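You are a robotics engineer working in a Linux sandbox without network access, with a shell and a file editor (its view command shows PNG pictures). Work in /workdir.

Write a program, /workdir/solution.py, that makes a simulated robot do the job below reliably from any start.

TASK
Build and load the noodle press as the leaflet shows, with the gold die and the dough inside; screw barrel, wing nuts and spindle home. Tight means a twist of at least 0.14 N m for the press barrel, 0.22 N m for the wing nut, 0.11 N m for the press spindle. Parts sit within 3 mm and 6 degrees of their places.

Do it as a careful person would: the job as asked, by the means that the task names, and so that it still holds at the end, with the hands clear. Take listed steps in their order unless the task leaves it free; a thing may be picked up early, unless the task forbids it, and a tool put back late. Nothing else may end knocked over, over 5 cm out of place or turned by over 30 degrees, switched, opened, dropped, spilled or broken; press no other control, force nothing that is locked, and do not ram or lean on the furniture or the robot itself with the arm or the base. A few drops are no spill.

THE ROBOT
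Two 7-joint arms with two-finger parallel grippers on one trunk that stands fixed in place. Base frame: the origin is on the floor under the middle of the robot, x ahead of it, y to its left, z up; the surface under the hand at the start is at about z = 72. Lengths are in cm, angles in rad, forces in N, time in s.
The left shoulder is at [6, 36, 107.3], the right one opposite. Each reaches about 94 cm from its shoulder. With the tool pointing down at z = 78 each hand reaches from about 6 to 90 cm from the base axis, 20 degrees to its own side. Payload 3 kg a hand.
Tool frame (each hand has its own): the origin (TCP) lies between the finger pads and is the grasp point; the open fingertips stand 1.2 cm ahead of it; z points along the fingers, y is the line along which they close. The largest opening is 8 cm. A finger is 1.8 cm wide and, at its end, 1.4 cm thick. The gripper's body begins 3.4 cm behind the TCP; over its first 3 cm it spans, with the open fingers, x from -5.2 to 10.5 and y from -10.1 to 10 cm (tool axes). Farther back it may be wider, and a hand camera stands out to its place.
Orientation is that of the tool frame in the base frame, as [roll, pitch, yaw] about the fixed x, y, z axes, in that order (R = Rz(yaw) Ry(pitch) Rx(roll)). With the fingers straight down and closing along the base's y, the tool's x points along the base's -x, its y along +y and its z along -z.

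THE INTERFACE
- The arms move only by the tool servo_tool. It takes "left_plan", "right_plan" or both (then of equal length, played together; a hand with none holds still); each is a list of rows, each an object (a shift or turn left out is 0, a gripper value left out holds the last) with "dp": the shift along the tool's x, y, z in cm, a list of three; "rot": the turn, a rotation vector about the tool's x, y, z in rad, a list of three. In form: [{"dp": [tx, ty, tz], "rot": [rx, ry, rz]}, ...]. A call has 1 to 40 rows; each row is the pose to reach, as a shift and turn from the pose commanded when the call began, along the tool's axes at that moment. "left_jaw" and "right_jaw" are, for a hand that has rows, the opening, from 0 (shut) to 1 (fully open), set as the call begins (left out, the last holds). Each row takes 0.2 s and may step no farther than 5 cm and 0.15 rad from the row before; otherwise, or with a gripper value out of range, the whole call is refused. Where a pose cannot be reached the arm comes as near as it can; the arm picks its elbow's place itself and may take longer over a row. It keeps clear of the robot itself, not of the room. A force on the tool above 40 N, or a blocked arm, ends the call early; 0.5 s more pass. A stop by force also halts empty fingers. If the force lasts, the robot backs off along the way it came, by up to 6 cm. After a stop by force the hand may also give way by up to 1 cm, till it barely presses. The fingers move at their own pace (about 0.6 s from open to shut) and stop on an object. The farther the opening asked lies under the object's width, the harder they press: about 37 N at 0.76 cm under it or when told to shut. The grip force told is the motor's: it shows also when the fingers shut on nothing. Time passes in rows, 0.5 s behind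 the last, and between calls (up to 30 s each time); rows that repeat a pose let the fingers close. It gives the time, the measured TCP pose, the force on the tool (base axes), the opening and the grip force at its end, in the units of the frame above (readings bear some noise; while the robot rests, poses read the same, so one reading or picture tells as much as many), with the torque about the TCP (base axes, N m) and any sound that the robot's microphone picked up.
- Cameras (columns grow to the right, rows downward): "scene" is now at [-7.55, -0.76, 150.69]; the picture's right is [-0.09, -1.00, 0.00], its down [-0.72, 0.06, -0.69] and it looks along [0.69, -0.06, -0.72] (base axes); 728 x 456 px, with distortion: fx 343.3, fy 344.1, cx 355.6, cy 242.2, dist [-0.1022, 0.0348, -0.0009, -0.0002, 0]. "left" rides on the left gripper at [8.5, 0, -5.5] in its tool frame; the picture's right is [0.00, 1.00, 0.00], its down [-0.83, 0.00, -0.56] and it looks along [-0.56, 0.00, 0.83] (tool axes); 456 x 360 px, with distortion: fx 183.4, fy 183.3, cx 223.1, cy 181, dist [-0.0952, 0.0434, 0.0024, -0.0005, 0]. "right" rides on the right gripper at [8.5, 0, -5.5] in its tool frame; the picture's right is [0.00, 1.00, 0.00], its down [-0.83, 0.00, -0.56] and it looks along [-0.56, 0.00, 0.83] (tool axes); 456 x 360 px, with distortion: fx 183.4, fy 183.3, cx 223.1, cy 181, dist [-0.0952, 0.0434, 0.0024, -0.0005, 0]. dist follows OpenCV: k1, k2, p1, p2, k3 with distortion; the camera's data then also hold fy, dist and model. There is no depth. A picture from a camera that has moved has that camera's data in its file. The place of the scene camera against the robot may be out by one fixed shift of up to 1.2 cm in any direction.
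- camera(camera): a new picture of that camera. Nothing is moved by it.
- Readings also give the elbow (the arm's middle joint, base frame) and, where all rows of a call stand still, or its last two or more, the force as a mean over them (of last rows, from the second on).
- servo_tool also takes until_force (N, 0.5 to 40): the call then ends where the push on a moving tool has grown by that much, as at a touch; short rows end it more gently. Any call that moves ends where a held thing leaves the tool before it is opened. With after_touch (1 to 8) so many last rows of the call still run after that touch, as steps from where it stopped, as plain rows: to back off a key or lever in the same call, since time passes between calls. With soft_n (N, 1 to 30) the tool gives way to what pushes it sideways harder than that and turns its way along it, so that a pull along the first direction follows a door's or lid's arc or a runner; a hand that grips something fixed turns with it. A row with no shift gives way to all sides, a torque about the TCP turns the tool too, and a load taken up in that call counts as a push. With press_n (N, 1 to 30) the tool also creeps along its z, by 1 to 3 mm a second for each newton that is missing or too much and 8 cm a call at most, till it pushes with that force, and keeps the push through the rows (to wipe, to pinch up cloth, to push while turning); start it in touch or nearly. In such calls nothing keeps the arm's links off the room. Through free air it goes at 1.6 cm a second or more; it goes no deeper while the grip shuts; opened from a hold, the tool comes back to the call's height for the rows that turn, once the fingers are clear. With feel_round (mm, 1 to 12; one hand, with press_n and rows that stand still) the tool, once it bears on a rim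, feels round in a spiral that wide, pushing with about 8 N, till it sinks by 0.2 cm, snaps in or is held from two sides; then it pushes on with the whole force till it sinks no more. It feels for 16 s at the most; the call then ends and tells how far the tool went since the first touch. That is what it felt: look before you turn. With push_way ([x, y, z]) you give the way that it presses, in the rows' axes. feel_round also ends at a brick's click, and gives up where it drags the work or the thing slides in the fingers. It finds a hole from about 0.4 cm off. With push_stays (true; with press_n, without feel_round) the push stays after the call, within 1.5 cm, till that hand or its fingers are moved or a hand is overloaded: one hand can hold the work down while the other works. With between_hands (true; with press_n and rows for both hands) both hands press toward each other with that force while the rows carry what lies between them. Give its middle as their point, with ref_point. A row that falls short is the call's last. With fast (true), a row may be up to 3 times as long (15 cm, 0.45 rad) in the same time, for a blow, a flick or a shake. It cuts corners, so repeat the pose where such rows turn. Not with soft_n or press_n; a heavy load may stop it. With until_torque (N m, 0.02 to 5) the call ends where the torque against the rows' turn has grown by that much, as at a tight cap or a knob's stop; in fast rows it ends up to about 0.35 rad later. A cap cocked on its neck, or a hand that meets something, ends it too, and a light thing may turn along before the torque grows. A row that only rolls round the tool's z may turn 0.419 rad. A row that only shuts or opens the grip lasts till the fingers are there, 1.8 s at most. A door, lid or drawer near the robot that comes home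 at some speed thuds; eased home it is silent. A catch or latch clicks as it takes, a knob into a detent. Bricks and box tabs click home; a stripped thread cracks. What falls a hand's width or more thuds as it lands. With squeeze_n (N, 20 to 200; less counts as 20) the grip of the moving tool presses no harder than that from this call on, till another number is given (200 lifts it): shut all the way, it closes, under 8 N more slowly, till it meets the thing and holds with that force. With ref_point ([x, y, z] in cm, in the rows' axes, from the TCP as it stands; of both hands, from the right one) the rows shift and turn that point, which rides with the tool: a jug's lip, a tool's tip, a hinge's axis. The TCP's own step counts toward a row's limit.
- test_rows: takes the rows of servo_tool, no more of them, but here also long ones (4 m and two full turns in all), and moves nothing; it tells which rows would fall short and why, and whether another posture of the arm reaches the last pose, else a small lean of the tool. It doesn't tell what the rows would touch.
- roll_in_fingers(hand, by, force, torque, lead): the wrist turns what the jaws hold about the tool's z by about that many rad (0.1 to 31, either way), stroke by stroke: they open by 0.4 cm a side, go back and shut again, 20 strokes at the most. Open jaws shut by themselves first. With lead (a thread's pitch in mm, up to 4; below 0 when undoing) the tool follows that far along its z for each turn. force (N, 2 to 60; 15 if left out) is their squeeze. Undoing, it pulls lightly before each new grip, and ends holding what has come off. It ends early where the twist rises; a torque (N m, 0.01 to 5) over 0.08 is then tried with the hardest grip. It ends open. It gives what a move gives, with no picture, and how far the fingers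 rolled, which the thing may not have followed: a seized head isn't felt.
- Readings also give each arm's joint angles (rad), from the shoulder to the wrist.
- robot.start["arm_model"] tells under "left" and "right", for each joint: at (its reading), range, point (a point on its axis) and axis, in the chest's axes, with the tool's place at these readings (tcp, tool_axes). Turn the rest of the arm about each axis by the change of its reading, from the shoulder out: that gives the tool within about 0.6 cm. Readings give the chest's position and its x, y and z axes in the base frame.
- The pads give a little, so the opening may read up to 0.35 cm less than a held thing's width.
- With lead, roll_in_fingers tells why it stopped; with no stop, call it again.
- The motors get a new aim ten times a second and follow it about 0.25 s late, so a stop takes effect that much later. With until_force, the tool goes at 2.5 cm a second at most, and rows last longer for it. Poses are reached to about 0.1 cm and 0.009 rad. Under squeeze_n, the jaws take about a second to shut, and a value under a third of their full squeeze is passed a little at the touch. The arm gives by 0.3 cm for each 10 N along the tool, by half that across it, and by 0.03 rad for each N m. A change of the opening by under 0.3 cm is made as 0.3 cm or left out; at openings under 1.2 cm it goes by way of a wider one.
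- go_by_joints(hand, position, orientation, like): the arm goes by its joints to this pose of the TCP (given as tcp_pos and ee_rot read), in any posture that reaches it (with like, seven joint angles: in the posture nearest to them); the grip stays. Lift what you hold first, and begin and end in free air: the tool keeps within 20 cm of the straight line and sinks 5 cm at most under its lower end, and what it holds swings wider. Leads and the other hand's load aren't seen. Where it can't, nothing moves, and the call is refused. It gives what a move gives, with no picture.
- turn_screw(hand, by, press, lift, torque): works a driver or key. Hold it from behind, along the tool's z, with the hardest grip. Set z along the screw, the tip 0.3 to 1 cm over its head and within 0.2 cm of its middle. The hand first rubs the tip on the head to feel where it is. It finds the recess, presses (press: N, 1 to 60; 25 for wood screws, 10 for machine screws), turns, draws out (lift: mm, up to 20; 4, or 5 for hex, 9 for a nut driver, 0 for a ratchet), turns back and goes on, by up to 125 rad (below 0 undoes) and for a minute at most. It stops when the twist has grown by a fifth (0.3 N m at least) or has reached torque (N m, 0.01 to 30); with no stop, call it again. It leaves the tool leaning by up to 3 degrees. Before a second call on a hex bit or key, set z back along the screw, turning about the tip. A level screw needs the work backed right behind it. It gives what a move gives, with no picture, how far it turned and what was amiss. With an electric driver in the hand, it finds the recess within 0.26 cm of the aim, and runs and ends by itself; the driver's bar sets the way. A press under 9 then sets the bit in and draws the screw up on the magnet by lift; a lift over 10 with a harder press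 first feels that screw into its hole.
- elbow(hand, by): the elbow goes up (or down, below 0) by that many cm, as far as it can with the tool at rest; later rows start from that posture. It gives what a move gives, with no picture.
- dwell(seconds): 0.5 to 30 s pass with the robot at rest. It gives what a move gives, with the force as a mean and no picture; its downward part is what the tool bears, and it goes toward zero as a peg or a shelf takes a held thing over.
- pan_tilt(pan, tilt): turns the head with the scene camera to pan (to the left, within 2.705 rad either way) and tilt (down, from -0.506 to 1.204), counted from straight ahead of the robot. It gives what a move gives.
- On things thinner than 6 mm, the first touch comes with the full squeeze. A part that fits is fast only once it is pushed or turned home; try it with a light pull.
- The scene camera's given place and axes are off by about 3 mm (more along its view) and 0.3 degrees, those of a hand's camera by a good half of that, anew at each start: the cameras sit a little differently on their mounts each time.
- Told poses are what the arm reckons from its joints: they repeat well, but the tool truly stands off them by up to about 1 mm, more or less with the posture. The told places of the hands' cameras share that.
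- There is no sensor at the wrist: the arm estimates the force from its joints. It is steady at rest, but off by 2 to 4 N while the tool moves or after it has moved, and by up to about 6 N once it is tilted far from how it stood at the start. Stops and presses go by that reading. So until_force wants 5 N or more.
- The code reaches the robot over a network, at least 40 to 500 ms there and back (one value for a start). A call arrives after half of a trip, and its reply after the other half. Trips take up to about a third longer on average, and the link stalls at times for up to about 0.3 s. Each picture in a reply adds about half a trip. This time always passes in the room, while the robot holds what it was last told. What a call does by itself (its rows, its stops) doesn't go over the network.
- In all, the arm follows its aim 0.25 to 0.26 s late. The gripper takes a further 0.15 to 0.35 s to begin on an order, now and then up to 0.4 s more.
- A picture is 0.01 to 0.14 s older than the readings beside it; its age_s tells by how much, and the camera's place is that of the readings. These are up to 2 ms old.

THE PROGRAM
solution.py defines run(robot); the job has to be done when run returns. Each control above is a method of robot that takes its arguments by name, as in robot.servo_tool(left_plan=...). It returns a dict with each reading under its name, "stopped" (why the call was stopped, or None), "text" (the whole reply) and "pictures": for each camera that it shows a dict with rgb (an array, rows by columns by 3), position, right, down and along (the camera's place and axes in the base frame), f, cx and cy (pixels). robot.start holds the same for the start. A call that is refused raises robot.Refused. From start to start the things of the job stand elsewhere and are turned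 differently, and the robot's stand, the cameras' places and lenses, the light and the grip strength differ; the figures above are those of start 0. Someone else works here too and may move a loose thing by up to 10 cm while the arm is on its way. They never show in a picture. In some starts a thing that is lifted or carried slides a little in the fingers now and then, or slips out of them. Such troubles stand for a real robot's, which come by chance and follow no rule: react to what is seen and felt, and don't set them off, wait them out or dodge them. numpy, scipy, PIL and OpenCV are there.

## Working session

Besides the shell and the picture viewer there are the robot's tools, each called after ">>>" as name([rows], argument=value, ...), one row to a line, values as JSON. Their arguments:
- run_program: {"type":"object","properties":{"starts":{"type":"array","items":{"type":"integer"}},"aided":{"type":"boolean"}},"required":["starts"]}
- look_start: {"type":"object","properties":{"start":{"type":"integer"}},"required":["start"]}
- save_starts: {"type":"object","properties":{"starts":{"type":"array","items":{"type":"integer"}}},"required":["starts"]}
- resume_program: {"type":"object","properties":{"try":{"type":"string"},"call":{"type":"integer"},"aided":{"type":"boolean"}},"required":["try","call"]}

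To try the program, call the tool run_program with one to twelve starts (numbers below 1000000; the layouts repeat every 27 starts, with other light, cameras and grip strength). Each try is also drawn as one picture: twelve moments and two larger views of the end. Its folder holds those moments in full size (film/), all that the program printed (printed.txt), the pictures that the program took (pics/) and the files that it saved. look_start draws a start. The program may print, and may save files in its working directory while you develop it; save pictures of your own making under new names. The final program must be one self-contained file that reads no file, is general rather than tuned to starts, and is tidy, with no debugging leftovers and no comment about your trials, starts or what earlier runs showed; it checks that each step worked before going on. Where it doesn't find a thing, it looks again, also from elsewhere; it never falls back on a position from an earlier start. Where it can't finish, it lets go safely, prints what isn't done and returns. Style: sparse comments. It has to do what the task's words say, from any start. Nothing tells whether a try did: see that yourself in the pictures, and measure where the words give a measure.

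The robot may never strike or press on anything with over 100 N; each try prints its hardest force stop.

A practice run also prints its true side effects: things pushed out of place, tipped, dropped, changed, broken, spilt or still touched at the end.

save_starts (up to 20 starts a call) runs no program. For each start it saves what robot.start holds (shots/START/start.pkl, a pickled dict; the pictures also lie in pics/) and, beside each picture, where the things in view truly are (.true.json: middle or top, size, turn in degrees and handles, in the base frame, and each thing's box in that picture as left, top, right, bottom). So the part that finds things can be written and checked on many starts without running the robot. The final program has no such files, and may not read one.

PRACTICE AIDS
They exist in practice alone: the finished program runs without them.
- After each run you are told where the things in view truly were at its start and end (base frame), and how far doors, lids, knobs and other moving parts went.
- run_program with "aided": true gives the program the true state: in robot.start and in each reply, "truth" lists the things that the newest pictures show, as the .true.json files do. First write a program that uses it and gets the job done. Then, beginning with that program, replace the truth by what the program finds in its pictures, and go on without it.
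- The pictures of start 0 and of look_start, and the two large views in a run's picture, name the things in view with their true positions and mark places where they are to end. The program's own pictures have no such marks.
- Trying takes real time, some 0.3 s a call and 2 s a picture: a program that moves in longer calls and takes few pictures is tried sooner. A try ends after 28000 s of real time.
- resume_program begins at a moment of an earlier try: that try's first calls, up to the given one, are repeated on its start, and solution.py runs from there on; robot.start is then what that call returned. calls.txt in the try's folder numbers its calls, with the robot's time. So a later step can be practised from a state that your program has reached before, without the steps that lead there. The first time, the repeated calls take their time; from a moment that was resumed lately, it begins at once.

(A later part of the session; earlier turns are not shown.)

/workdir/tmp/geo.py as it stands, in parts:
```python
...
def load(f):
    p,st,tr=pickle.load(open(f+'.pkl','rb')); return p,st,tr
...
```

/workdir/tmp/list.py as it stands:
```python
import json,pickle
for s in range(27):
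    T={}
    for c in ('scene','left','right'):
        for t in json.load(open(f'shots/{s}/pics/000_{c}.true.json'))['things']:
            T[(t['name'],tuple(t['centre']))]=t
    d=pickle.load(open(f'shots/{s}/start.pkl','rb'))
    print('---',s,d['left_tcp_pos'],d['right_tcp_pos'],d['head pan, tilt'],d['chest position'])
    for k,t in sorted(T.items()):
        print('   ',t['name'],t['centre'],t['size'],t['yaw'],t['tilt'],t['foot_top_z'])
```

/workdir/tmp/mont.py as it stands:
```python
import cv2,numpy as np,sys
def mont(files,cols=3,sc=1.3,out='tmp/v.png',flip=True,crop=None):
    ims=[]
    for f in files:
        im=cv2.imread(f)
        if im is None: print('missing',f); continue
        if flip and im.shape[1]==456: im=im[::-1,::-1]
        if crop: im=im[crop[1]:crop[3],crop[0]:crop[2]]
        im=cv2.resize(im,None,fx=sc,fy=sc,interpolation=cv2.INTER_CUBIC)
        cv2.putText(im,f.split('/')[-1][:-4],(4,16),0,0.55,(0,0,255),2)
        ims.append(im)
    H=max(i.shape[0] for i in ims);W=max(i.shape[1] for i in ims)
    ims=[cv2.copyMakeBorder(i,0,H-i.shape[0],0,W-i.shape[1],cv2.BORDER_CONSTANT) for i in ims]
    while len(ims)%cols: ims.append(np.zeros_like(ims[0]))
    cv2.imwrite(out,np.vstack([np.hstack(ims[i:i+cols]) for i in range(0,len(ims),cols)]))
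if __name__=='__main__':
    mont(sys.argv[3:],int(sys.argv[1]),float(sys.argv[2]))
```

```bash
cd /workdir; python3 tmp/list.py
```

```text
--- 0 [57.51, 18.64, 104.2] [54.93, -26.15, 104.35] [-0.086, 0.803] [-0.0, -0.0, 107.3]
    noodle cup [61.1, 2.1, 74.4] [5.8, 5.5, 3.6] -32.0 0 [72.6, 76.2]
    noodle dough roll [86.0, -14.4, 74.2] [3.0, 2.9, 3.2] -19.0 0 [72.6, 75.8]
    noodle press kit board [73.0, 2.0, 73.7] [64.0, 30.0, 3.4] -90.0 0 [72.0, 75.4]
    piston [75.1, -12.4, 74.1] [3.2, 3.2, 3.0] 2.0 0 [72.6, 75.6]
    press barrel [66.0, -30.7, 75.4] [5.3, 5.3, 5.8] 126.0 13 [71.8, 79.0]
    press bridge [82.0, 23.5, 74.6] [17.6, 5.8, 1.6] -90.0 0 [73.8, 75.4]
    press spindle [88.5, -29.5, 73.9] [4.5, 3.9, 6.3] 52.0 90 [72.0, 75.9]
    press stand [77.5, 2.0, 81.7] [20.0, 11.0, 18.3] -90.0 0 [72.6, 90.9]
    press yoke [73.0, 23.5, 74.4] [17.6, 3.0, 1.2] -90.0 0 [73.8, 75.0]
    ribbon die [64.0, 27.0, 73.1] [3.6, 3.6, 1.0] -90.0 0 [72.6, 73.6]
    round-hole die [87.2, 12.5, 73.1] [3.6, 3.6, 1.0] -177.0 0 [72.6, 73.6]
    wing nut [56.5, 16.1, 72.8] [3.8, 1.7, 2.1] 147.0 90 [72.0, 73.7]
    wing nut [64.9, 14.4, 73.4] [3.8, 1.7, 2.1] -23.0 90 [72.6, 74.3]
--- 1 [59.97, 16.42, 106.88] [45.64, -29.31, 103.9] [-0.063, 0.787] [0.01, 0.0, 107.28]
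    noodle cup [59.2, -29.9, 74.4] [5.8, 5.5, 3.6] 147.0 0 [72.6, 76.2]
    noodle dough roll [56.1, -14.4, 73.6] [3.0, 2.9, 3.2] -68.0 0 [72.0, 75.2]
    noodle press kit board [73.0, -3.0, 73.7] [64.0, 30.0, 3.4] -90.0 0 [72.0, 75.4]
    piston [58.8, -8.0, 74.1] [3.2, 3.2, 3.0] -18.0 0 [72.6, 75.6]
    press barrel [86.7, -35.8, 75.3] [5.3, 5.3, 5.8] 136.0 9 [71.9, 78.7]
    press bridge [82.0, 18.5, 74.6] [17.6, 5.8, 1.6] -90.0 0 [73.8, 75.4]
    press spindle [72.4, -33.4, 74.5] [4.5, 3.9, 6.3] 154.0 90 [72.6, 76.5]
    press stand [77.5, -3.0, 81.7] [20.0, 11.0, 18.3] -90.0 0 [72.6, 90.9]
    press yoke [64.4, 17.5, 73.8] [17.6, 3.0, 1.2] -130.0 6 [72.6, 75.1]
    ribbon die [63.2, 22.8, 73.1] [3.6, 3.6, 1.0] -92.0 0 [72.6, 73.6]
    round-hole die [66.6, 6.4, 73.1] [3.6, 3.6, 1.0] 66.0 0 [72.6, 73.6]
    wing nut [68.1, -7.5, 73.4] [3.8, 1.7, 2.1] -172.0 90 [72.6, 74.3]
    wing nut [88.9, 6.3, 72.8] [3.8, 1.7, 2.1] -2.0 90 [71.4, 74.2]
--- 2 [52.63, 12.47, 100.55] [50.05, -28.63, 103.49] [-0.075, 0.778] [-0.02, -0.02, 107.31]
    noodle cup [85.4, -34.6, 74.4] [5.8, 5.5, 3.6] 100.0 0 [72.6, 76.2]
    noodle dough roll [56.6, -29.9, 73.9] [3.0, 2.9, 3.2] -96.0 16 [71.9, 75.9]
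    noodle press kit board [73.0, -3.0, 73.7] [64.0, 30.0, 3.4] -90.0 0 [72.0, 75.4]
    piston [57.1, -16.5, 73.9] [3.2, 3.2, 3.0] 149.0 18 [71.8, 76.0]
    press barrel [74.5, -31.8, 75.5] [5.3, 5.3, 5.8] -108.0 0 [72.6, 78.4]
    press bridge [64.5, 14.8, 74.4] [17.6, 5.8, 1.6] -97.0 0 [73.6, 75.2]
    press spindle [91.2, -16.2, 73.4] [4.5, 3.9, 6.3] -34.0 73 [69.7, 77.1]
    press stand [77.5, -3.0, 81.7] [20.0, 11.0, 18.3] -90.0 0 [72.6, 90.9]
    press yoke [80.0, 17.7, 74.4] [17.6, 3.0, 1.2] -92.0 0 [73.8, 75.0]
    ribbon die [64.0, 22.0, 73.1] [3.6, 3.6, 1.0] -90.0 0 [72.6, 73.6]
    round-hole die [64.0, 14.0, 73.1] [3.6, 3.6, 1.0] -90.0 0 [72.6, 73.6]
    wing nut [63.3, -1.1, 73.4] [3.8, 1.7, 2.1] -176.0 90 [72.6, 74.3]
    wing nut [86.9, -9.3, 73.4] [3.8, 1.7, 2.1] -165.0 90 [72.6, 74.3]
--- 3 [40.78, 5.05, 105.68] [47.88, -29.86, 102.55] [-0.124, 0.803] [0.02, -0.01, 107.32]
    noodle cup [68.5, -26.1, 74.4] [5.8, 5.5, 3.6] -170.0 0 [72.6, 76.2]
    noodle dough roll [85.4, -38.6, 73.6] [3.0, 2.9, 3.2] 91.0 0 [72.0, 75.2]
    piston [61.0, -35.9, 73.9] [3.2, 3.2, 3.0] 118.0 19 [71.8, 76.0]
    press barrel [56.3, -27.2, 75.3] [5.3, 5.3, 5.8] -116.0 9 [71.9, 78.7]
    press bridge [82.0, 18.5, 74.6] [17.6, 5.8, 1.6] -90.0 0 [73.8, 75.4]
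    press spindle [61.4, -12.0, 74.5] [4.5, 3.9, 6.3] -150.0 90 [72.6, 76.5]
    press yoke [67.1, 14.5, 73.7] [17.6, 3.0, 1.2] 35.0 21 [72.6, 74.8]
    ribbon die [64.0, 22.0, 73.1] [3.6, 3.6, 1.0] -90.0 0 [72.6, 73.6]
    round-hole die [64.6, 16.5, 73.1] [3.6, 3.6, 1.0] -89.0 0 [72.6, 73.6]
    wing nut [62.3, -4.4, 73.4] [3.8, 1.7, 2.1] 21.0 90 [72.6, 74.3]
    wing nut [68.0, -11.3, 73.4] [3.8, 1.7, 2.1] 108.0 90 [72.6, 74.3]
--- 4 [48.22, 5.16, 98.47] [50.15, -28.02, 103.24] [-0.188, 0.787] [-0.01, -0.01, 107.32]
    noodle cup [70.8, -41.3, 74.2] [5.8, 5.5, 3.6] -74.0 10 [71.8, 76.6]
    noodle dough roll [73.1, -31.5, 74.2] [3.0, 2.9, 3.2] 106.0 0 [72.6, 75.8]
    noodle press kit board [73.0, -8.0, 73.7] [64.0, 30.0, 3.4] -90.0 0 [72.0, 75.4]
    piston [56.9, -26.1, 73.8] [3.2, 3.2, 3.0] 178.0 16 [71.9, 75.7]
    press barrel [89.0, -11.6, 75.4] [5.3, 5.3, 5.8] 101.0 12 [71.9, 78.8]
    press bridge [82.0, 13.5, 74.6] [17.6, 5.8, 1.6] -90.0 0 [73.8, 75.4]
    press spindle [61.8, -8.7, 74.5] [4.5, 3.9, 6.3] -58.0 90 [72.6, 76.5]
    press stand [77.5, -8.0, 81.7] [20.0, 11.0, 18.3] -90.0 0 [72.6, 90.9]
    press yoke [65.8, 5.4, 73.2] [17.6, 3.0, 1.2] -87.0 0 [72.6, 73.8]
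    ribbon die [64.0, 17.0, 73.1] [3.6, 3.6, 1.0] -90.0 0 [72.6, 73.6]
    round-hole die [62.4, 0.1, 73.1] [3.6, 3.6, 1.0] 101.0 0 [72.6, 73.6]
    wing nut [59.9, -16.1, 73.4] [3.8, 1.7, 2.1] -155.0 90 [72.6, 74.3]
    wing nut [87.3, -4.2, 73.4] [3.8, 1.7, 2.1] 174.0 90 [72.6, 74.3]
--- 5 [51.01, 19.99, 97.64] [50.26, -22.26, 106.2] [-0.01, 0.791] [0.01, 0.01, 107.3]
    noodle cup [88.7, -12.7, 74.3] [5.8, 5.5, 3.6] 14.0 12 [71.8, 76.8]
    noodle dough roll [60.7, -10.9, 74.2] [3.0, 2.9, 3.2] 42.0 0 [72.6, 75.8]
    noodle press kit board [73.0, -8.0, 73.7] [64.0, 30.0, 3.4] -90.0 0 [72.0, 75.4]
    piston [69.0, -23.5, 74.1] [3.2, 3.2, 3.0] 93.0 0 [72.6, 75.6]
    press barrel [59.7, -1.4, 75.5] [5.3, 5.3, 5.8] -128.0 0 [72.6, 78.4]
    press bridge [82.0, 13.5, 74.6] [17.6, 5.8, 1.6] -90.0 0 [73.8, 75.4]
    press spindle [84.8, -45.1, 73.9] [4.5, 3.9, 6.3] -65.0 90 [72.0, 75.9]
    press stand [77.5, -8.0, 81.7] [20.0, 11.0, 18.3] -90.0 0 [72.6, 90.9]
    press yoke [63.2, 10.2, 73.7] [17.6, 3.0, 1.2] -19.0 6 [72.2, 75.2]
    ribbon die [64.0, 17.0, 73.1] [3.6, 3.6, 1.0] -90.0 0 [72.6, 73.6]
    round-hole die [87.3, 13.6, 73.1] [3.6, 3.6, 1.0] 145.0 0 [72.6, 73.6]
    wing nut [66.6, -0.2, 73.4] [3.8, 1.7, 2.1] 65.0 90 [72.6, 74.3]
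    wing nut [76.1, 14.7, 73.4] [3.8, 1.7, 2.1] 86.0 90 [72.6, 74.3]
--- 6 [53.83, 13.55, 103.81] [58.28, -38.44, 104.34] [-0.129, 0.798] [0.01, 0.0, 107.3]
    noodle cup [66.7, -18.4, 74.4] [5.8, 5.5, 3.6] 114.0 0 [72.6, 76.2]
    noodle dough roll [64.6, -38.9, 73.6] [3.0, 2.9, 3.2] -96.0 0 [72.0, 75.2]
    noodle press kit board [73.0, -3.0, 73.7] [64.0, 30.0, 3.4] -90.0 0 [72.0, 75.4]
    piston [74.7, -29.7, 74.1] [3.2, 3.2, 3.0] -58.0 0 [72.6, 75.6]
    press barrel [75.5, -18.2, 75.5] [5.3, 5.3, 5.8] -142.0 0 [72.6, 78.4]
    press bridge [82.0, 18.5, 74.6] [17.6, 5.8, 1.6] -90.0 0 [73.8, 75.4]
    press spindle [85.5, -24.4, 74.5] [4.5, 3.9, 6.3] -155.0 90 [72.6, 76.5]
    press stand [77.5, -3.0, 81.7] [20.0, 11.0, 18.3] -90.0 0 [72.6, 90.9]
    press yoke [64.2, 15.6, 73.8] [17.6, 3.0, 1.2] -180.0 6 [72.3, 75.3]
    ribbon die [64.0, 22.0, 73.1] [3.6, 3.6, 1.0] -90.0 0 [72.6, 73.6]
    round-hole die [68.6, 11.6, 73.1] [3.6, 3.6, 1.0] -84.0 0 [72.6, 73.6]
    wing nut [59.2, -36.3, 72.8] [3.8, 1.7, 2.1] -173.0 90 [72.0, 73.7]
    wing nut [64.0, 5.9, 73.4] [3.8, 1.7, 2.1] 12.0 90 [72.6, 74.3]
--- 7 [47.98, 7.06, 102.36] [56.44, -29.91, 102.85] [-0.134, 0.782] [-0.0, -0.01, 107.3]
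    noodle cup [63.5, -40.7, 74.3] [5.8, 5.5, 3.6] 12.0 12 [71.8, 76.8]
    noodle dough roll [58.5, -31.3, 74.2] [3.0, 2.9, 3.2] -34.0 0 [72.6, 75.8]
    noodle press kit board [73.0, -8.0, 73.7] [64.0, 30.0, 3.4] -90.0 0 [72.0, 75.4]
    piston [56.6, -19.7, 73.8] [3.2, 3.2, 3.0] -100.0 14 [71.9, 75.7]
    press barrel [84.8, -24.1, 75.5] [5.3, 5.3, 5.8] 6.0 0 [72.6, 78.4]
    press bridge [82.0, 13.5, 74.6] [17.6, 5.8, 1.6] -90.0 0 [73.8, 75.4]
    press spindle [75.6, -37.4, 74.5] [4.5, 3.9, 6.3] 77.0 90 [72.6, 76.5]
    press stand [77.5, -8.0, 81.7] [20.0, 11.0, 18.3] -90.0 0 [72.6, 90.9]
    press yoke [65.3, 4.1, 73.2] [17.6, 3.0, 1.2] 101.0 0 [72.6, 73.8]
    ribbon die [64.0, 17.0, 73.1] [3.6, 3.6, 1.0] -90.0 0 [72.6, 73.6]
    round-hole die [62.7, -3.7, 73.1] [3.6, 3.6, 1.0] 148.0 0 [72.6, 73.6]
    wing nut [56.5, 8.1, 72.8] [3.8, 1.7, 2.1] 170.0 90 [72.0, 73.7]
    wing nut [89.7, -9.3, 72.8] [3.8, 1.7, 2.1] -167.0 90 [72.0, 73.7]
--- 8 [61.09, 13.48, 104.7] [42.25, -30.08, 107.33] [0.138, 0.567] [-0.01, -0.0, 107.3]
    noodle cup [70.0, -26.5, 74.4] [5.8, 5.5, 3.6] 54.0 0 [72.6, 76.2]
    noodle dough roll [85.0, -35.5, 73.6] [3.0, 2.9, 3.2] -170.0 0 [72.0, 75.2]
    noodle press kit board [73.0, 2.0, 73.7] [64.0, 30.0, 3.4] -90.0 0 [72.0, 75.4]
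    piston [62.4, -12.1, 74.1] [3.2, 3.2, 3.0] -114.0 0 [72.6, 75.6]
    press barrel [61.0, -24.6, 75.5] [5.3, 5.3, 5.8] -76.0 0 [72.6, 78.4]
    press bridge [82.0, 23.5, 74.6] [17.6, 5.8, 1.6] -90.0 0 [73.8, 75.4]
    press spindle [85.4, -14.9, 74.5] [4.5, 3.9, 6.3] -117.0 90 [72.6, 76.5]
    press stand [77.5, 2.0, 81.7] [20.0, 11.0, 18.3] -90.0 0 [72.6, 90.9]
    press yoke [89.7, 13.7, 72.9] [17.6, 3.0, 1.2] 84.0 8 [72.0, 73.9]
    ribbon die [64.0, 27.0, 73.1] [3.6, 3.6, 1.0] -90.0 0 [72.6, 73.6]
    round-hole die [73.2, 21.8, 73.1] [3.6, 3.6, 1.0] 156.0 0 [72.6, 73.6]
    wing nut [69.6, 1.1, 73.4] [3.8, 1.7, 2.1] -90.0 90 [72.6, 74.3]
    wing nut [74.6, -15.8, 73.4] [3.8, 1.7, 2.1] -3.0 90 [72.6, 74.3]
--- 9 [52.57, 10.02, 99.54] [54.61, -34.24, 105.9] [-0.155, 0.782] [-0.0, 0.01, 107.31]
    noodle cup [60.3, -9.6, 74.4] [5.8, 5.5, 3.6] -107.0 0 [72.6, 76.2]
    noodle dough roll [58.4, -31.0, 74.2] [3.0, 2.9, 3.2] 105.0 0 [72.6, 75.8]
    noodle press kit board [73.0, -3.0, 73.7] [64.0, 30.0, 3.4] -90.0 0 [72.0, 75.4]
    piston [67.7, -13.9, 74.1] [3.2, 3.2, 3.0] 123.0 0 [72.6, 75.6]
    press barrel [89.4, -34.1, 75.2] [5.3, 5.3, 5.8] -178.0 8 [71.9, 78.6]
    press bridge [83.0, 17.1, 74.6] [17.6, 5.8, 1.6] 148.0 0 [73.8, 75.4]
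    press spindle [79.9, -38.2, 73.9] [4.5, 3.9, 6.3] 16.0 90 [72.0, 75.9]
    press stand [77.5, -3.0, 81.7] [20.0, 11.0, 18.3] -90.0 0 [72.6, 90.9]
    press yoke [65.4, 16.1, 73.9] [17.6, 3.0, 1.2] 89.0 4 [72.6, 75.1]
    ribbon die [64.0, 22.0, 73.1] [3.6, 3.6, 1.0] -90.0 0 [72.6, 73.6]
    round-hole die [68.7, 12.0, 73.1] [3.6, 3.6, 1.0] -113.0 0 [72.6, 73.6]
    wing nut [71.4, 18.5, 73.4] [3.8, 1.7, 2.1] 82.0 90 [72.6, 74.3]
    wing nut [72.3, -31.1, 73.4] [3.8, 1.7, 2.1] 49.0 90 [72.6, 74.3]
--- 10 [57.27, 11.02, 100.19] [43.31, -28.02, 103.28] [-0.15, 0.764] [0.0, -0.01, 107.32]
    noodle cup [60.8, -28.8, 74.4] [5.8, 5.5, 3.6] -52.0 0 [72.6, 76.2]
    noodle dough roll [60.6, -10.0, 74.2] [3.0, 2.9, 3.2] 176.0 0 [72.6, 75.8]
    noodle press kit board [73.0, -3.0, 73.7] [64.0, 30.0, 3.4] -90.0 0 [72.0, 75.4]
    piston [68.8, -34.5, 74.1] [3.2, 3.2, 3.0] 101.0 0 [72.6, 75.6]
    press barrel [89.9, -32.8, 75.2] [5.3, 5.3, 5.8] 19.0 8 [71.9, 78.6]
    press bridge [82.0, 18.5, 74.6] [17.6, 5.8, 1.6] -90.0 0 [73.8, 75.4]
    press spindle [76.5, -30.0, 74.5] [4.5, 3.9, 6.3] 163.0 90 [72.6, 76.5]
    press stand [77.5, -3.0, 81.7] [20.0, 11.0, 18.3] -90.0 0 [72.6, 90.9]
    press yoke [69.1, 16.6, 74.3] [17.6, 3.0, 1.2] -35.0 1 [73.6, 75.1]
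    ribbon die [64.0, 22.0, 73.1] [3.6, 3.6, 1.0] -90.0 0 [72.6, 73.6]
    round-hole die [67.9, -0.1, 73.1] [3.6, 3.6, 1.0] -175.0 0 [72.6, 73.6]
    wing nut [59.1, -36.3, 72.7] [3.8, 1.7, 2.1] -34.0 123 [71.5, 74.0]
    wing nut [64.4, 5.7, 73.4] [3.8, 1.7, 2.1] 82.0 90 [72.6, 74.3]
--- 11 [64.17, 15.9, 105.26] [49.67, -25.94, 101.37] [-0.017, 0.778] [0.0, 0.01, 107.31]
    noodle cup [70.6, -30.3, 74.4] [5.8, 5.5, 3.6] 71.0 0 [72.6, 76.2]
    noodle dough roll [58.3, -23.2, 74.2] [3.0, 2.9, 3.2] -2.0 0 [72.6, 75.8]
    noodle press kit board [73.0, -3.0, 73.7] [64.0, 30.0, 3.4] -90.0 0 [72.0, 75.4]
    piston [75.5, -20.8, 74.1] [3.2, 3.2, 3.0] 13.0 0 [72.6, 75.6]
    press barrel [89.1, -14.6, 75.3] [5.3, 5.3, 5.8] -90.0 11 [72.0, 78.7]
    press bridge [82.0, 18.5, 74.6] [17.6, 5.8, 1.6] -90.0 0 [73.8, 75.4]
    press spindle [69.3, -22.7, 74.5] [4.5, 3.9, 6.3] 87.0 90 [72.6, 76.5]
    press stand [77.5, -3.0, 81.7] [20.0, 11.0, 18.3] -90.0 0 [72.6, 90.9]
    press yoke [73.0, 18.5, 74.4] [17.6, 3.0, 1.2] -90.0 0 [73.8, 75.0]
    ribbon die [64.0, 22.0, 73.1] [3.6, 3.6, 1.0] -90.0 0 [72.6, 73.6]
    round-hole die [86.9, 3.6, 73.1] [3.6, 3.6, 1.0] 170.0 0 [72.6, 73.6]
    wing nut [69.3, 11.4, 73.4] [3.8, 1.7, 2.1] -89.0 90 [72.6, 74.3]
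    wing nut [81.9, -19.7, 73.4] [3.8, 1.7, 2.1] -173.0 90 [72.6, 74.3]
--- 12 [59.88, 4.04, 104.38] [48.72, -32.49, 107.28] [-0.105, 0.808] [0.01, 0.0, 107.31]
    noodle cup [56.9, -13.8, 74.2] [5.8, 5.5, 3.6] -114.0 10 [71.8, 76.7]
    noodle dough roll [60.2, -28.5, 74.2] [3.0, 2.9, 3.2] -160.0 0 [72.6, 75.8]
    noodle press kit board [73.0, -13.0, 73.7] [64.0, 30.0, 3.4] -90.0 0 [72.0, 75.4]
    piston [79.4, -29.4, 74.1] [3.2, 3.2, 3.0] -173.0 0 [72.6, 75.6]
    press barrel [74.9, -53.3, 74.9] [5.3, 5.3, 5.8] 133.0 0 [72.0, 77.8]
    press bridge [82.0, 8.5, 74.6] [17.6, 5.8, 1.6] -90.0 0 [73.8, 75.4]
    press spindle [84.9, -49.6, 73.9] [4.5, 3.9, 6.3] -167.0 90 [72.0, 75.9]
    press stand [77.5, -13.0, 81.7] [20.0, 11.0, 18.3] -90.0 0 [72.6, 90.9]
    press yoke [68.9, 7.5, 73.2] [17.6, 3.0, 1.2] 12.0 0 [72.6, 73.8]
    ribbon die [64.0, 12.0, 73.1] [3.6, 3.6, 1.0] -90.0 0 [72.6, 73.6]
    round-hole die [62.7, -1.2, 73.1] [3.6, 3.6, 1.0] 38.0 0 [72.6, 73.6]
    wing nut [58.8, -6.1, 73.4] [3.8, 1.7, 2.1] 174.0 90 [72.6, 74.3]
    wing nut [68.4, -14.7, 73.4] [3.8, 1.7, 2.1] 103.0 90 [72.6, 74.3]
--- 13 [48.36, 3.78, 101.82] [52.98, -33.15, 99.74] [-0.117, 0.773] [-0.01, -0.0, 107.31]
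    noodle cup [73.3, -33.8, 74.4] [5.8, 5.5, 3.6] 146.0 0 [72.6, 76.2]
    noodle dough roll [80.7, -34.1, 74.2] [3.0, 2.9, 3.2] -120.0 0 [72.6, 75.8]
    noodle press kit board [73.0, -3.0, 73.7] [64.0, 30.0, 3.4] -90.0 0 [72.0, 75.4]
    piston [66.3, -15.1, 74.1] [3.2, 3.2, 3.0] 157.0 0 [72.6, 75.6]
    press barrel [63.0, -39.5, 74.9] [5.3, 5.3, 5.8] 0.0 0 [72.0, 77.8]
    press bridge [80.0, 17.0, 74.1] [17.6, 5.8, 1.6] 2.0 14 [72.6, 75.6]
    press spindle [61.7, -26.8, 74.5] [4.5, 3.9, 6.3] -110.0 90 [72.6, 76.5]
    press stand [77.5, -3.0, 81.7] [20.0, 11.0, 18.3] -90.0 0 [72.6, 90.9]
    press yoke [65.9, 17.6, 73.9] [17.6, 3.0, 1.2] 94.0 6 [72.6, 75.2]
    ribbon die [64.0, 22.0, 73.1] [3.6, 3.6, 1.0] -90.0 0 [72.6, 73.6]
    round-hole die [89.2, 15.0, 72.8] [3.6, 3.6, 1.0] 145.0 12 [71.8, 73.9]
    wing nut [64.3, -4.9, 73.4] [3.8, 1.7, 2.1] -70.0 90 [72.0, 74.8]
    wing nut [75.6, -23.7, 73.4] [3.8, 1.7, 2.1] -139.0 90 [72.0, 74.8]
--- 14 [48.09, 6.57, 103.59] [54.45, -29.99, 99.82] [-0.187, 0.812] [-0.01, 0.0, 107.29]
    noodle cup [58.2, -35.9, 74.3] [5.8, 5.5, 3.6] -144.0 11 [71.7, 76.8]
    noodle dough roll [74.1, -31.7, 74.2] [3.0, 2.9, 3.2] -74.0 0 [72.6, 75.8]
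    noodle press kit board [73.0, -3.0, 73.7] [64.0, 30.0, 3.4] -90.0 0 [72.0, 75.4]
    piston [63.3, -20.6, 74.1] [3.2, 3.2, 3.0] 68.0 0 [72.6, 75.6]
    press barrel [71.0, -25.3, 75.5] [5.3, 5.3, 5.8] 10.0 0 [72.6, 78.4]
    press bridge [82.0, 18.5, 74.6] [17.6, 5.8, 1.6] -90.0 0 [73.8, 75.4]
    press spindle [91.0, -35.6, 73.9] [4.5, 3.9, 6.3] 161.0 90 [72.0, 75.9]
    press stand [77.5, -3.0, 81.7] [20.0, 11.0, 18.3] -90.0 0 [72.6, 90.9]
    press yoke [73.0, 18.5, 74.4] [17.6, 3.0, 1.2] -90.0 0 [73.8, 75.0]
    ribbon die [64.0, 22.0, 73.1] [3.6, 3.6, 1.0] -90.0 0 [72.6, 73.6]
    round-hole die [62.8, 6.8, 73.1] [3.6, 3.6, 1.0] 60.0 0 [72.6, 73.6]
    wing nut [56.4, -11.0, 72.8] [3.8, 1.7, 2.1] 143.0 90 [72.0, 73.7]
    wing nut [67.4, -0.4, 73.4] [3.8, 1.7, 2.1] 39.0 90 [72.6, 74.3]
--- 15 [55.17, 11.28, 105.47] [42.28, -33.87, 102.89] [-0.131, 0.775] [-0.0, -0.0, 107.29]
    noodle cup [69.3, -37.1, 74.1] [5.8, 5.5, 3.6] -113.0 8 [71.8, 76.4]
    noodle dough roll [72.1, -20.0, 74.2] [3.0, 2.9, 3.2] 165.0 0 [72.6, 75.8]
    noodle press kit board [73.0, -3.0, 73.7] [64.0, 30.0, 3.4] -90.0 0 [72.0, 75.4]
    piston [83.9, -42.1, 73.5] [3.2, 3.2, 3.0] -152.0 0 [72.0, 75.0]
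    press barrel [84.1, -22.4, 75.5] [5.3, 5.3, 5.8] -81.0 0 [72.6, 78.4]
    press bridge [82.0, 18.5, 74.6] [17.6, 5.8, 1.6] -90.0 0 [73.8, 75.4]
    press spindle [87.9, -8.8, 74.5] [4.5, 3.9, 6.3] -18.0 90 [72.6, 76.5]
    press stand [77.5, -3.0, 81.7] [20.0, 11.0, 18.3] -90.0 0 [72.6, 90.9]
    press yoke [65.7, 11.7, 74.0] [17.6, 3.0, 1.2] -168.0 18 [72.6, 75.5]
    ribbon die [64.0, 22.0, 73.1] [3.6, 3.6, 1.0] -90.0 0 [72.6, 73.6]
    round-hole die [64.0, 14.0, 73.1] [3.6, 3.6, 1.0] -90.0 0 [72.6, 73.6]
    wing nut [65.2, 5.8, 73.4] [3.8, 1.7, 2.1] -8.0 90 [72.0, 74.8]
    wing nut [78.1, -31.9, 73.4] [3.8, 1.7, 2.1] -114.0 90 [72.0, 74.8]
--- 16 [66.48, 11.6, 101.0] [48.97, -38.99, 99.2] [-0.127, 0.77] [-0.02, 0.0, 107.31]
    noodle cup [64.8, -37.9, 74.4] [5.8, 5.5, 3.6] -3.0 0 [72.6, 76.2]
    noodle dough roll [67.9, -16.2, 74.2] [3.0, 2.9, 3.2] 104.0 0 [72.6, 75.8]
    noodle press kit board [73.0, -8.0, 73.7] [64.0, 30.0, 3.4] -90.0 0 [72.0, 75.4]
    piston [74.8, -32.7, 74.1] [3.2, 3.2, 3.0] -163.0 0 [72.6, 75.6]
    press barrel [80.1, -39.4, 75.5] [5.3, 5.3, 5.8] -177.0 0 [72.6, 78.4]
    press bridge [82.0, 13.5, 74.6] [17.6, 5.8, 1.6] -90.0 0 [73.8, 75.4]
    press spindle [88.8, -43.4, 73.9] [4.5, 3.9, 6.3] 33.0 90 [72.0, 75.9]
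    press stand [77.5, -8.0, 81.7] [20.0, 11.0, 18.3] -90.0 0 [72.6, 90.9]
    press yoke [73.0, 13.5, 74.4] [17.6, 3.0, 1.2] -90.0 0 [73.8, 75.0]
    ribbon die [64.0, 17.0, 73.1] [3.6, 3.6, 1.0] -90.0 0 [72.6, 73.6]
    round-hole die [64.0, 9.0, 73.1] [3.6, 3.6, 1.0] -90.0 0 [72.6, 73.6]
    wing nut [69.3, -23.4, 73.4] [3.8, 1.7, 2.1] 53.0 90 [72.6, 74.3]
    wing nut [69.3, 7.1, 73.4] [3.8, 1.7, 2.1] -88.0 90 [72.6, 74.3]
--- 17 [47.92, 7.59, 104.18] [38.81, -37.68, 107.15] [-0.079, 0.789] [0.01, 0.0, 107.28]
    noodle cup [64.1, -31.0, 74.4] [5.8, 5.5, 3.6] -99.0 0 [72.6, 76.2]
    noodle dough roll [60.8, -15.8, 74.2] [3.0, 2.9, 3.2] 168.0 0 [72.6, 75.8]
    noodle press kit board [73.0, -8.0, 73.7] [64.0, 30.0, 3.4] -90.0 0 [72.0, 75.4]
    piston [75.7, -26.9, 74.1] [3.2, 3.2, 3.0] 135.0 0 [72.6, 75.6]
    press barrel [69.4, -39.5, 75.5] [5.3, 5.3, 5.8] 27.0 0 [72.6, 78.4]
    press bridge [82.0, 13.5, 74.6] [17.6, 5.8, 1.6] -90.0 0 [73.8, 75.4]
    press spindle [85.9, -29.4, 74.5] [4.5, 3.9, 6.3] 179.0 90 [72.6, 76.5]
    press stand [77.5, -8.0, 81.7] [20.0, 11.0, 18.3] -90.0 0 [72.6, 90.9]
    press yoke [64.2, 11.2, 73.2] [17.6, 3.0, 1.2] 1.0 0 [72.6, 73.8]
    ribbon die [64.0, 17.0, 73.1] [3.6, 3.6, 1.0] -90.0 0 [72.6, 73.6]
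    round-hole die [66.4, 3.2, 73.1] [3.6, 3.6, 1.0] 54.0 0 [72.6, 73.6]
    wing nut [67.8, -8.6, 73.4] [3.8, 1.7, 2.1] -56.0 90 [72.6, 74.3]
    wing nut [76.6, -32.4, 73.4] [3.8, 1.7, 2.1] 150.0 90 [72.6, 74.3]
--- 18 [48.21, 5.42, 99.81] [45.97, -27.57, 106.3] [-0.141, 0.77] [-0.0, 0.0, 107.3]
    noodle cup [68.2, -30.2, 74.4] [5.8, 5.5, 3.6] -10.0 0 [72.6, 76.2]
    noodle dough roll [65.5, -22.6, 74.2] [3.0, 2.9, 3.2] -33.0 0 [72.6, 75.8]
    noodle press kit board [73.0, -3.0, 73.7] [64.0, 30.0, 3.4] -90.0 0 [72.0, 75.4]
    piston [86.7, -36.1, 73.8] [3.2, 3.2, 3.0] -15.0 17 [71.8, 75.9]
    press barrel [86.1, -20.7, 75.5] [5.3, 5.3, 5.8] -18.0 0 [72.6, 78.4]
    press bridge [82.0, 18.5, 74.6] [17.6, 5.8, 1.6] -90.0 0 [73.8, 75.4]
    press spindle [76.5, -34.3, 74.5] [4.5, 3.9, 6.3] -138.0 90 [72.6, 76.5]
    press stand [77.5, -3.0, 81.7] [20.0, 11.0, 18.3] -90.0 0 [72.6, 90.9]
    press yoke [73.0, 18.5, 74.4] [17.6, 3.0, 1.2] -90.0 0 [73.8, 75.0]
    ribbon die [64.0, 22.0, 73.1] [3.6, 3.6, 1.0] -90.0 0 [72.6, 73.6]
    round-hole die [64.0, 0.6, 73.1] [3.6, 3.6, 1.0] -58.0 0 [72.6, 73.6]
    wing nut [56.1, -22.4, 72.7] [3.8, 1.7, 2.1] -132.0 123 [71.5, 74.0]
    wing nut [68.1, 9.2, 73.4] [3.8, 1.7, 2.1] -91.0 90 [72.6, 74.3]
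--- 19 [54.49, 20.57, 103.29] [49.83, -33.92, 97.92] [-0.098, 0.759] [0.01, 0.01, 107.29]
    noodle cup [81.8, -23.5, 74.4] [5.8, 5.5, 3.6] -14.0 0 [72.6, 76.2]
    noodle dough roll [70.1, -42.7, 73.6] [3.0, 2.9, 3.2] -16.0 0 [72.0, 75.2]
    noodle press kit board [73.0, -3.0, 73.7] [64.0, 30.0, 3.4] -90.0 0 [72.0, 75.4]
    piston [65.3, -7.7, 74.1] [3.2, 3.2, 3.0] 26.0 0 [72.6, 75.6]
    press barrel [80.4, -38.8, 74.9] [5.3, 5.3, 5.8] 100.0 0 [72.0, 77.8]
    press bridge [82.0, 18.5, 74.6] [17.6, 5.8, 1.6] -90.0 0 [73.8, 75.4]
    press spindle [62.9, -16.8, 74.5] [4.5, 3.9, 6.3] -74.0 90 [72.6, 76.5]
    press stand [77.5, -3.0, 81.7] [20.0, 11.0, 18.3] -90.0 0 [72.6, 90.9]
    press yoke [73.0, 18.5, 74.4] [17.6, 3.0, 1.2] -90.0 0 [73.8, 75.0]
    ribbon die [64.0, 22.0, 73.1] [3.6, 3.6, 1.0] -90.0 0 [72.6, 73.6]
    round-hole die [67.3, -1.2, 73.1] [3.6, 3.6, 1.0] -81.0 0 [72.6, 73.6]
    wing nut [86.7, -11.6, 73.4] [3.8, 1.7, 2.1] 91.0 90 [72.6, 74.3]
    wing nut [89.8, 12.4, 72.8] [3.8, 1.7, 2.1] -149.0 90 [72.0, 73.7]
--- 20 [66.53, 18.93, 103.3] [54.76, -40.16, 97.63] [-0.056, 0.778] [0.01, 0.01, 107.3]
    noodle cup [82.3, -37.2, 74.1] [5.8, 5.5, 3.6] -119.0 8 [71.8, 76.4]
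    noodle dough roll [64.2, -10.2, 74.2] [3.0, 2.9, 3.2] 21.0 0 [72.6, 75.8]
    noodle press kit board [73.0, -3.0, 73.7] [64.0, 30.0, 3.4] -90.0 0 [72.0, 75.4]
    piston [88.9, -22.7, 73.9] [3.2, 3.2, 3.0] -121.0 19 [71.7, 76.0]
    press barrel [56.3, -6.4, 75.3] [5.3, 5.3, 5.8] -13.0 9 [71.9, 78.6]
    press bridge [82.0, 18.5, 74.6] [17.6, 5.8, 1.6] -90.0 0 [73.8, 75.4]
    press spindle [62.0, -31.7, 74.5] [4.5, 3.9, 6.3] -101.0 90 [72.6, 76.5]
    press stand [77.5, -3.0, 81.7] [20.0, 11.0, 18.3] -90.0 0 [72.6, 90.9]
    press yoke [62.9, 14.3, 74.2] [17.6, 3.0, 1.2] 58.0 0 [73.6, 74.8]
    ribbon die [64.0, 22.0, 73.1] [3.6, 3.6, 1.0] -90.0 0 [72.6, 73.6]
    round-hole die [64.0, 14.0, 73.1] [3.6, 3.6, 1.0] -90.0 0 [72.6, 73.6]
    wing nut [69.6, -21.8, 73.4] [3.8, 1.7, 2.1] 3.0 90 [72.6, 74.3]
    wing nut [76.3, 12.1, 73.4] [3.8, 1.7, 2.1] -45.0 90 [72.6, 74.3]
--- 21 [53.67, 13.8, 103.04] [59.97, -35.13, 100.57] [-0.035, 0.759] [-0.0, -0.0, 107.27]
    noodle cup [79.3, -18.4, 74.4] [5.8, 5.5, 3.6] -55.0 0 [72.6, 76.2]
    noodle dough roll [67.2, -14.3, 74.2] [3.0, 2.9, 3.2] 110.0 0 [72.6, 75.8]
    noodle press kit board [73.0, -3.0, 73.7] [64.0, 30.0, 3.4] -90.0 0 [72.0, 75.4]
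    piston [89.3, -32.8, 73.8] [3.2, 3.2, 3.0] -178.0 14 [72.0, 75.7]
    press barrel [65.5, -7.2, 75.5] [5.3, 5.3, 5.8] -137.0 0 [72.6, 78.4]
    press bridge [82.0, 18.5, 74.6] [17.6, 5.8, 1.6] -90.0 0 [73.8, 75.4]
    press spindle [87.2, -7.1, 74.5] [4.5, 3.9, 6.3] -88.0 90 [72.6, 76.5]
    press stand [77.5, -3.0, 81.7] [20.0, 11.0, 18.3] -90.0 0 [72.6, 90.9]
    press yoke [73.0, 18.5, 74.4] [17.6, 3.0, 1.2] -90.0 0 [73.8, 75.0]
    ribbon die [64.0, 22.0, 73.1] [3.6, 3.6, 1.0] -90.0 0 [72.6, 73.6]
    round-hole die [66.5, 13.2, 73.1] [3.6, 3.6, 1.0] 6.0 0 [72.6, 73.6]
    wing nut [62.6, -15.1, 73.4] [3.8, 1.7, 2.1] 97.0 90 [72.6, 74.3]
    wing nut [64.3, 7.8, 73.4] [3.8, 1.7, 2.1] -1.0 90 [72.6, 74.3]
--- 22 [51.63, 8.87, 103.54] [47.02, -29.0, 108.22] [0.063, 0.82] [0.0, 0.01, 107.32]
    noodle cup [78.8, -31.6, 74.2] [5.8, 5.5, 3.6] 162.0 9 [71.8, 76.5]
    noodle dough roll [59.3, -11.9, 74.2] [3.0, 2.9, 3.2] 120.0 0 [72.6, 75.8]
    noodle press kit board [73.0, 2.0, 73.7] [64.0, 30.0, 3.4] -90.0 0 [72.0, 75.4]
    piston [61.4, -28.1, 74.1] [3.2, 3.2, 3.0] -97.0 0 [72.6, 75.6]
    press barrel [69.7, -17.9, 75.5] [5.3, 5.3, 5.8] -153.0 0 [72.6, 78.4]
    press bridge [82.0, 23.5, 74.6] [17.6, 5.8, 1.6] -90.0 0 [73.8, 75.4]
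    press spindle [88.4, -26.2, 74.5] [4.5, 3.9, 6.3] -96.0 90 [72.6, 76.5]
    press stand [77.5, 2.0, 81.7] [20.0, 11.0, 18.3] -90.0 0 [72.6, 90.9]
    press yoke [64.2, 23.2, 73.2] [17.6, 3.0, 1.2] 172.0 0 [72.6, 73.8]
    ribbon die [64.0, 27.0, 73.1] [3.6, 3.6, 1.0] -90.0 0 [72.6, 73.6]
    round-hole die [63.2, 16.0, 73.1] [3.6, 3.6, 1.0] 163.0 0 [72.6, 73.6]
    wing nut [66.1, -8.2, 73.4] [3.8, 1.7, 2.1] 74.0 90 [72.6, 74.3]
    wing nut [69.4, 8.0, 73.4] [3.8, 1.7, 2.1] 92.0 90 [72.6, 74.3]
--- 23 [48.13, 5.98, 97.76] [54.47, -42.29, 98.32] [-0.094, 0.78] [0.0, 0.03, 107.29]
    noodle cup [66.9, -17.0, 74.4] [5.8, 5.5, 3.6] 78.0 0 [72.6, 76.2]
    noodle dough roll [68.2, -8.0, 74.2] [3.0, 2.9, 3.2] -87.0 0 [72.6, 75.8]
    noodle press kit board [73.0, -3.0, 73.7] [64.0, 30.0, 3.4] -90.0 0 [72.0, 75.4]
    piston [75.4, -26.8, 74.1] [3.2, 3.2, 3.0] 96.0 0 [72.6, 75.6]
    press barrel [78.0, -36.6, 75.3] [5.3, 5.3, 5.8] 117.0 9 [71.9, 78.7]
    press bridge [79.8, 17.2, 74.6] [17.6, 5.8, 1.6] 44.0 0 [73.8, 75.4]
    press spindle [57.8, -13.2, 74.5] [4.5, 3.9, 6.3] 115.0 90 [72.6, 76.5]
    press stand [77.5, -3.0, 81.7] [20.0, 11.0, 18.3] -90.0 0 [72.6, 90.9]
    press yoke [62.7, 14.2, 74.2] [17.6, 3.0, 1.2] -72.0 0 [73.6, 74.8]
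    ribbon die [64.0, 22.0, 73.1] [3.6, 3.6, 1.0] -90.0 0 [72.6, 73.6]
    wing nut [58.9, -20.3, 73.4] [3.8, 1.7, 2.1] -179.0 90 [72.6, 74.3]
    wing nut [69.1, 1.3, 73.4] [3.8, 1.7, 2.1] -95.0 90 [72.6, 74.3]
--- 24 [47.9, 7.78, 101.73] [41.47, -38.82, 108.02] [-0.127, 0.777] [-0.01, -0.0, 107.28]
    noodle cup [64.6, -39.4, 74.4] [5.8, 5.5, 3.6] 80.0 0 [72.6, 76.2]
    noodle dough roll [60.7, -8.4, 74.2] [3.0, 2.9, 3.2] -20.0 0 [72.6, 75.8]
    noodle press kit board [73.0, -8.0, 73.7] [64.0, 30.0, 3.4] -90.0 0 [72.0, 75.4]
    piston [71.2, -39.7, 74.1] [3.2, 3.2, 3.0] 101.0 0 [72.6, 75.6]
    press barrel [72.8, -26.1, 75.5] [5.3, 5.3, 5.8] -76.0 0 [72.6, 78.4]
    press bridge [82.0, 13.5, 74.6] [17.6, 5.8, 1.6] -90.0 0 [73.8, 75.4]
    press spindle [82.1, -43.0, 73.5] [4.5, 3.9, 6.3] 126.0 72 [70.5, 76.5]
    press stand [77.5, -8.0, 81.7] [20.0, 11.0, 18.3] -90.0 0 [72.6, 90.9]
    press yoke [63.0, 11.1, 73.2] [17.6, 3.0, 1.2] 46.0 0 [72.6, 73.8]
    ribbon die [63.9, 17.1, 73.1] [3.6, 3.6, 1.0] -90.0 0 [72.6, 73.6]
    round-hole die [70.4, 11.4, 73.1] [3.6, 3.6, 1.0] 1.0 0 [72.6, 73.6]
    wing nut [62.5, -16.3, 73.4] [3.8, 1.7, 2.1] -152.0 90 [72.0, 74.8]
    wing nut [86.1, -7.9, 73.4] [3.8, 1.7, 2.1] 78.0 90 [72.0, 74.8]
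--- 25 [62.51, 19.19, 106.43] [41.2, -33.9, 99.07] [-0.159, 0.813] [0.0, -0.0, 107.29]
    noodle cup [61.6, -28.2, 74.4] [5.8, 5.5, 3.6] -173.0 0 [72.6, 76.2]
    noodle dough roll [71.8, -38.6, 73.4] [3.0, 2.9, 3.2] 175.0 90 [71.7, 75.2]
    noodle press kit board [73.0, -3.0, 73.7] [64.0, 30.0, 3.4] -90.0 0 [72.0, 75.4]
    piston [87.7, -36.2, 73.8] [3.2, 3.2, 3.0] 138.0 16 [71.8, 75.9]
    press barrel [72.1, -27.6, 75.5] [5.3, 5.3, 5.8] 40.0 0 [72.6, 78.4]
    press bridge [82.0, 18.5, 74.6] [17.6, 5.8, 1.6] -90.0 0 [73.8, 75.4]
    press spindle [81.7, -16.4, 74.5] [4.5, 3.9, 6.3] -6.0 90 [72.6, 76.5]
    press stand [77.5, -3.0, 81.7] [20.0, 11.0, 18.3] -90.0 0 [72.6, 90.9]
    press yoke [63.2, 19.2, 73.7] [17.6, 3.0, 1.2] 179.0 22 [72.6, 74.8]
    ribbon die [64.1, 22.5, 73.1] [3.6, 3.6, 1.0] -89.0 0 [72.6, 73.6]
    round-hole die [65.4, 16.2, 73.1] [3.6, 3.6, 1.0] -104.0 0 [72.6, 73.6]
    wing nut [63.5, 6.3, 73.4] [3.8, 1.7, 2.1] 11.0 90 [72.6, 74.3]
    wing nut [72.9, -15.8, 73.4] [3.8, 1.7, 2.1] -24.0 90 [72.6, 74.3]
--- 26 [63.17, 10.55, 105.86] [43.37, -28.93, 106.33] [-0.14, 0.775] [0.01, 0.01, 107.31]
    noodle cup [58.3, -39.6, 74.4] [5.8, 5.5, 3.6] -134.0 0 [72.6, 76.2]
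    noodle dough roll [87.6, -10.9, 74.2] [3.0, 2.9, 3.2] 20.0 0 [72.6, 75.8]
    noodle press kit board [73.0, -8.0, 73.7] [64.0, 30.0, 3.4] -90.0 0 [72.0, 75.4]
    piston [57.3, -2.0, 73.9] [3.2, 3.2, 3.0] -42.0 21 [71.7, 76.1]
    press barrel [86.7, -39.4, 75.4] [5.3, 5.3, 5.8] -7.0 12 [71.8, 79.0]
    press bridge [82.0, 13.5, 74.6] [17.6, 5.8, 1.6] -90.0 0 [73.8, 75.4]
    press spindle [76.2, -47.9, 73.9] [4.5, 3.9, 6.3] 147.0 90 [72.0, 75.9]
    press stand [77.5, -8.0, 81.7] [20.0, 11.0, 18.3] -90.0 0 [72.6, 90.9]
    press yoke [73.0, 13.5, 74.4] [17.6, 3.0, 1.2] -90.0 0 [73.8, 75.0]
    ribbon die [64.0, 17.0, 73.1] [3.6, 3.6, 1.0] -90.0 0 [72.6, 73.6]
    round-hole die [66.0, 7.6, 73.1] [3.6, 3.6, 1.0] 103.0 0 [72.6, 73.6]
    wing nut [59.2, 3.7, 73.4] [3.8, 1.7, 2.1] 164.0 90 [72.6, 74.3]
    wing nut [67.9, 0.4, 73.4] [3.8, 1.7, 2.1] 162.0 90 [72.6, 74.3]
```

View /workdir/start0/pics/000_scene.png

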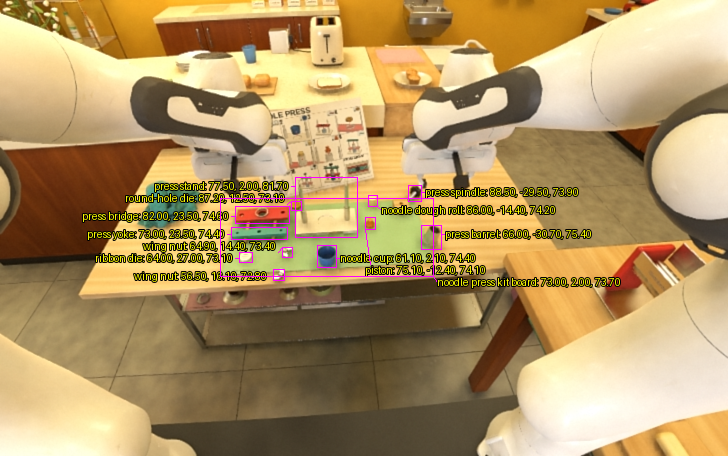

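```bash
cd /workdir; ls runs/004_start0 runs/005_start0 runs/027_start43 runs/028_start43 runs/022_start43 | head -150; python3 - <<'E'
import pickle
s=pickle.load(open('shots/0/start.pkl','rb'))
import pprint
pprint.pprint(s['arm_model'])
print(s.keys())
E
```

```text
runs/004_start0:
barrel.pkl
barrel.png
barrel2.pkl
barrel2.png
bridge.pkl
bridge.png
bridge2.pkl
bridge2.png
calls.txt
cup.pkl
cup.png
cup2.pkl
cup2.png
film
film.png
leaf0.pkl
leaf0.png
leaf1.pkl
leaf1.png
leaf2.pkl
leaf2.png
leaf3.pkl
leaf3.png
leaf4.pkl
leaf4.png
leaf5.pkl
leaf5.png
nutA.pkl
nutA.png
nutA2.pkl
nutA2.png
nutB.pkl
nutB.png
nutB2.pkl
nutB2.png
pics
piston.pkl
piston.png
post.pkl
post.png
printed.txt
solution.py
spindle.pkl
spindle.png
spindle2.pkl
spindle2.png
stand.pkl
stand.png
stand2.pkl
stand2.png
yoke.pkl
yoke.png

runs/005_start0:
calls.txt
film
film.png
hand0.pkl
hand0.png
hand1.pkl
hand1.png
hand2.pkl
hand2.png
hand3.pkl
hand3.png
hand4.pkl
hand4.png
hand5.pkl
hand5.png
hand6.pkl
hand6.png
hand7.pkl
hand7.png
pics
post1.pkl
post1.png
post2.pkl
post2.png
post3.pkl
post3.png
printed.txt
shut.pkl
shut.png
solution.py
third.pkl
third.png

runs/022_start43:
a3.pkl
a3.png
a4.pkl
a4.png
a5.pkl
a5.png
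a6.pkl
a6.png
a7.pkl
a7.png
a8.pkl
a8.png
calls.txt
film
film.png
pics
printed.txt
s0.pkl
s0.png
solution.py

runs/027_start43:
a0.pkl
a0.png
a1.pkl
a1.png
calls.txt
film
film.png
pics
printed.txt
s0.pkl
s0.png
solution.py

runs/028_start43:
a0.pkl
a0.png
a1.pkl
a1.png
calls.txt
film
film.png
pics
printed.txt
s0.pkl
s0.png
s1.pkl
s1.png
s2.pkl
s2.png
s3.pkl
s3.png
s4.pkl
s4.png
s5.pkl
s5.png
solution.py
{'left': {'at': [0.24103,
                 0.01676,
                 0.08465,
                 2.12668,
                 -0.00157,
                 0.99728,
                 0.32673],
          'axis': [[0.0, 0.0, -1.0],
                   [0.2387, 0.9711, 0.0],
                   [-0.0162, 0.004, -0.9999],
                   [0.32, 0.9474, -0.0014],
                   [-0.7961, 0.2697, 0.5417],
                   [0.3208, 0.9471, 0.0],
                   [-0.0009, 0.0003, 1.0]],
          'point': [[6.0, 36.0, 0.0],
                    [6.0, 36.0, 0.0],
                    [6.51, 35.87, 31.6],
                    [14.33, 33.23, 31.46],
                    [49.13, 21.46, 17.59],
                    [49.13, 21.46, 17.59],
                    [57.48, 18.63, 6.9]],
          'range': [[-2.86234, 2.86234],
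                    [-1.72788, 1.72788],
                    [-2.86234, 2.86234],
                    [0.10472, 3.03687],
                    [-2.86234, 2.86234],
                    [-0.57596, 3.12414],
                    [-3.64774, 2.07694]],
          'slides': [False, False, False, False, False, False, False],
          'tcp': [57.49, 18.63, -3.1],
          'tool_axes': [[-1.0, -0.0002, -0.0009],
                        [-0.0002, 1.0, -0.0003],
                        [0.0009, -0.0003, -1.0]]},
 'right': {'at': [0.09704,
                  -0.11484,
                  0.09966,
                  2.27818,
                  0.01169,
                  0.97407,
                  0.19268],
           'axis': [[0.0, 0.0, 1.0],
                    [-0.0969, 0.9953, 0.0],
                    [-0.1141, -0.0111, 0.9934],
                    [-0.1947, 0.9808, -0.0114],
                    [0.8146, 0.1552, -0.5588],
                    [-0.1883, 0.9821, -0.0017],
                    [0.0039, -0.001, -1.0]],
           'point': [[6.0, -36.0, 0.0],
                     [6.0, -36.0, 0.0],
                     [2.4, -36.35, 31.39],
                     [10.43, -34.74, 32.33],
                     [46.22, -27.81, 17.71],
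                     [46.22, -27.81, 17.71],
                     [54.91, -26.16, 7.05]],
           'range': [[-2.86234, 2.86234],
                     [-1.72788, 1.72788],
                     [-2.86234, 2.86234],
                     [0.10472, 3.03687],
                     [-2.86234, 2.86234],
                     [-0.57596, 3.12414],
                     [-3.64774, 2.07694]],
           'slides': [False, False, False, False, False, False, False],
           'tcp': [54.95, -26.17, -2.95],
           'tool_axes': [[-1.0, 0.0033, -0.0039],
                         [0.0033, 1.0, -0.0009],
                         [0.0039, -0.001, -1.0]]}}
dict_keys(['stopped', 'text', 'time', 'left_tcp_pos', 'left_ee_rot', 'left_contact_force', 'left_ft_torque', 'left_opening', 'left_grasp_force', 'left_joint angles', 'left_elbow', 'right_tcp_pos', 'right_ee_rot', 'right_contact_force', 'right_ft_torque', 'right_opening', 'right_grasp_force', 'right_joint angles', 'right_elbow', 'chest position', 'chest axes', 'head pan, tilt', 'pictures', 'arm_model'])
```

```bash
cd /workdir; python3 tmp/mont.py 3 1.2 runs/004_start0/{leaf2,leaf4,spindle,spindle2,barrel,piston}.png; cp tmp/v.png tmp/v1.png; python3 tmp/mont.py 3 1.2 runs/028_start43/s{0,1,2}.png runs/004_start0/{stand,nutA,cup}.png
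```

```text
(no output)
```

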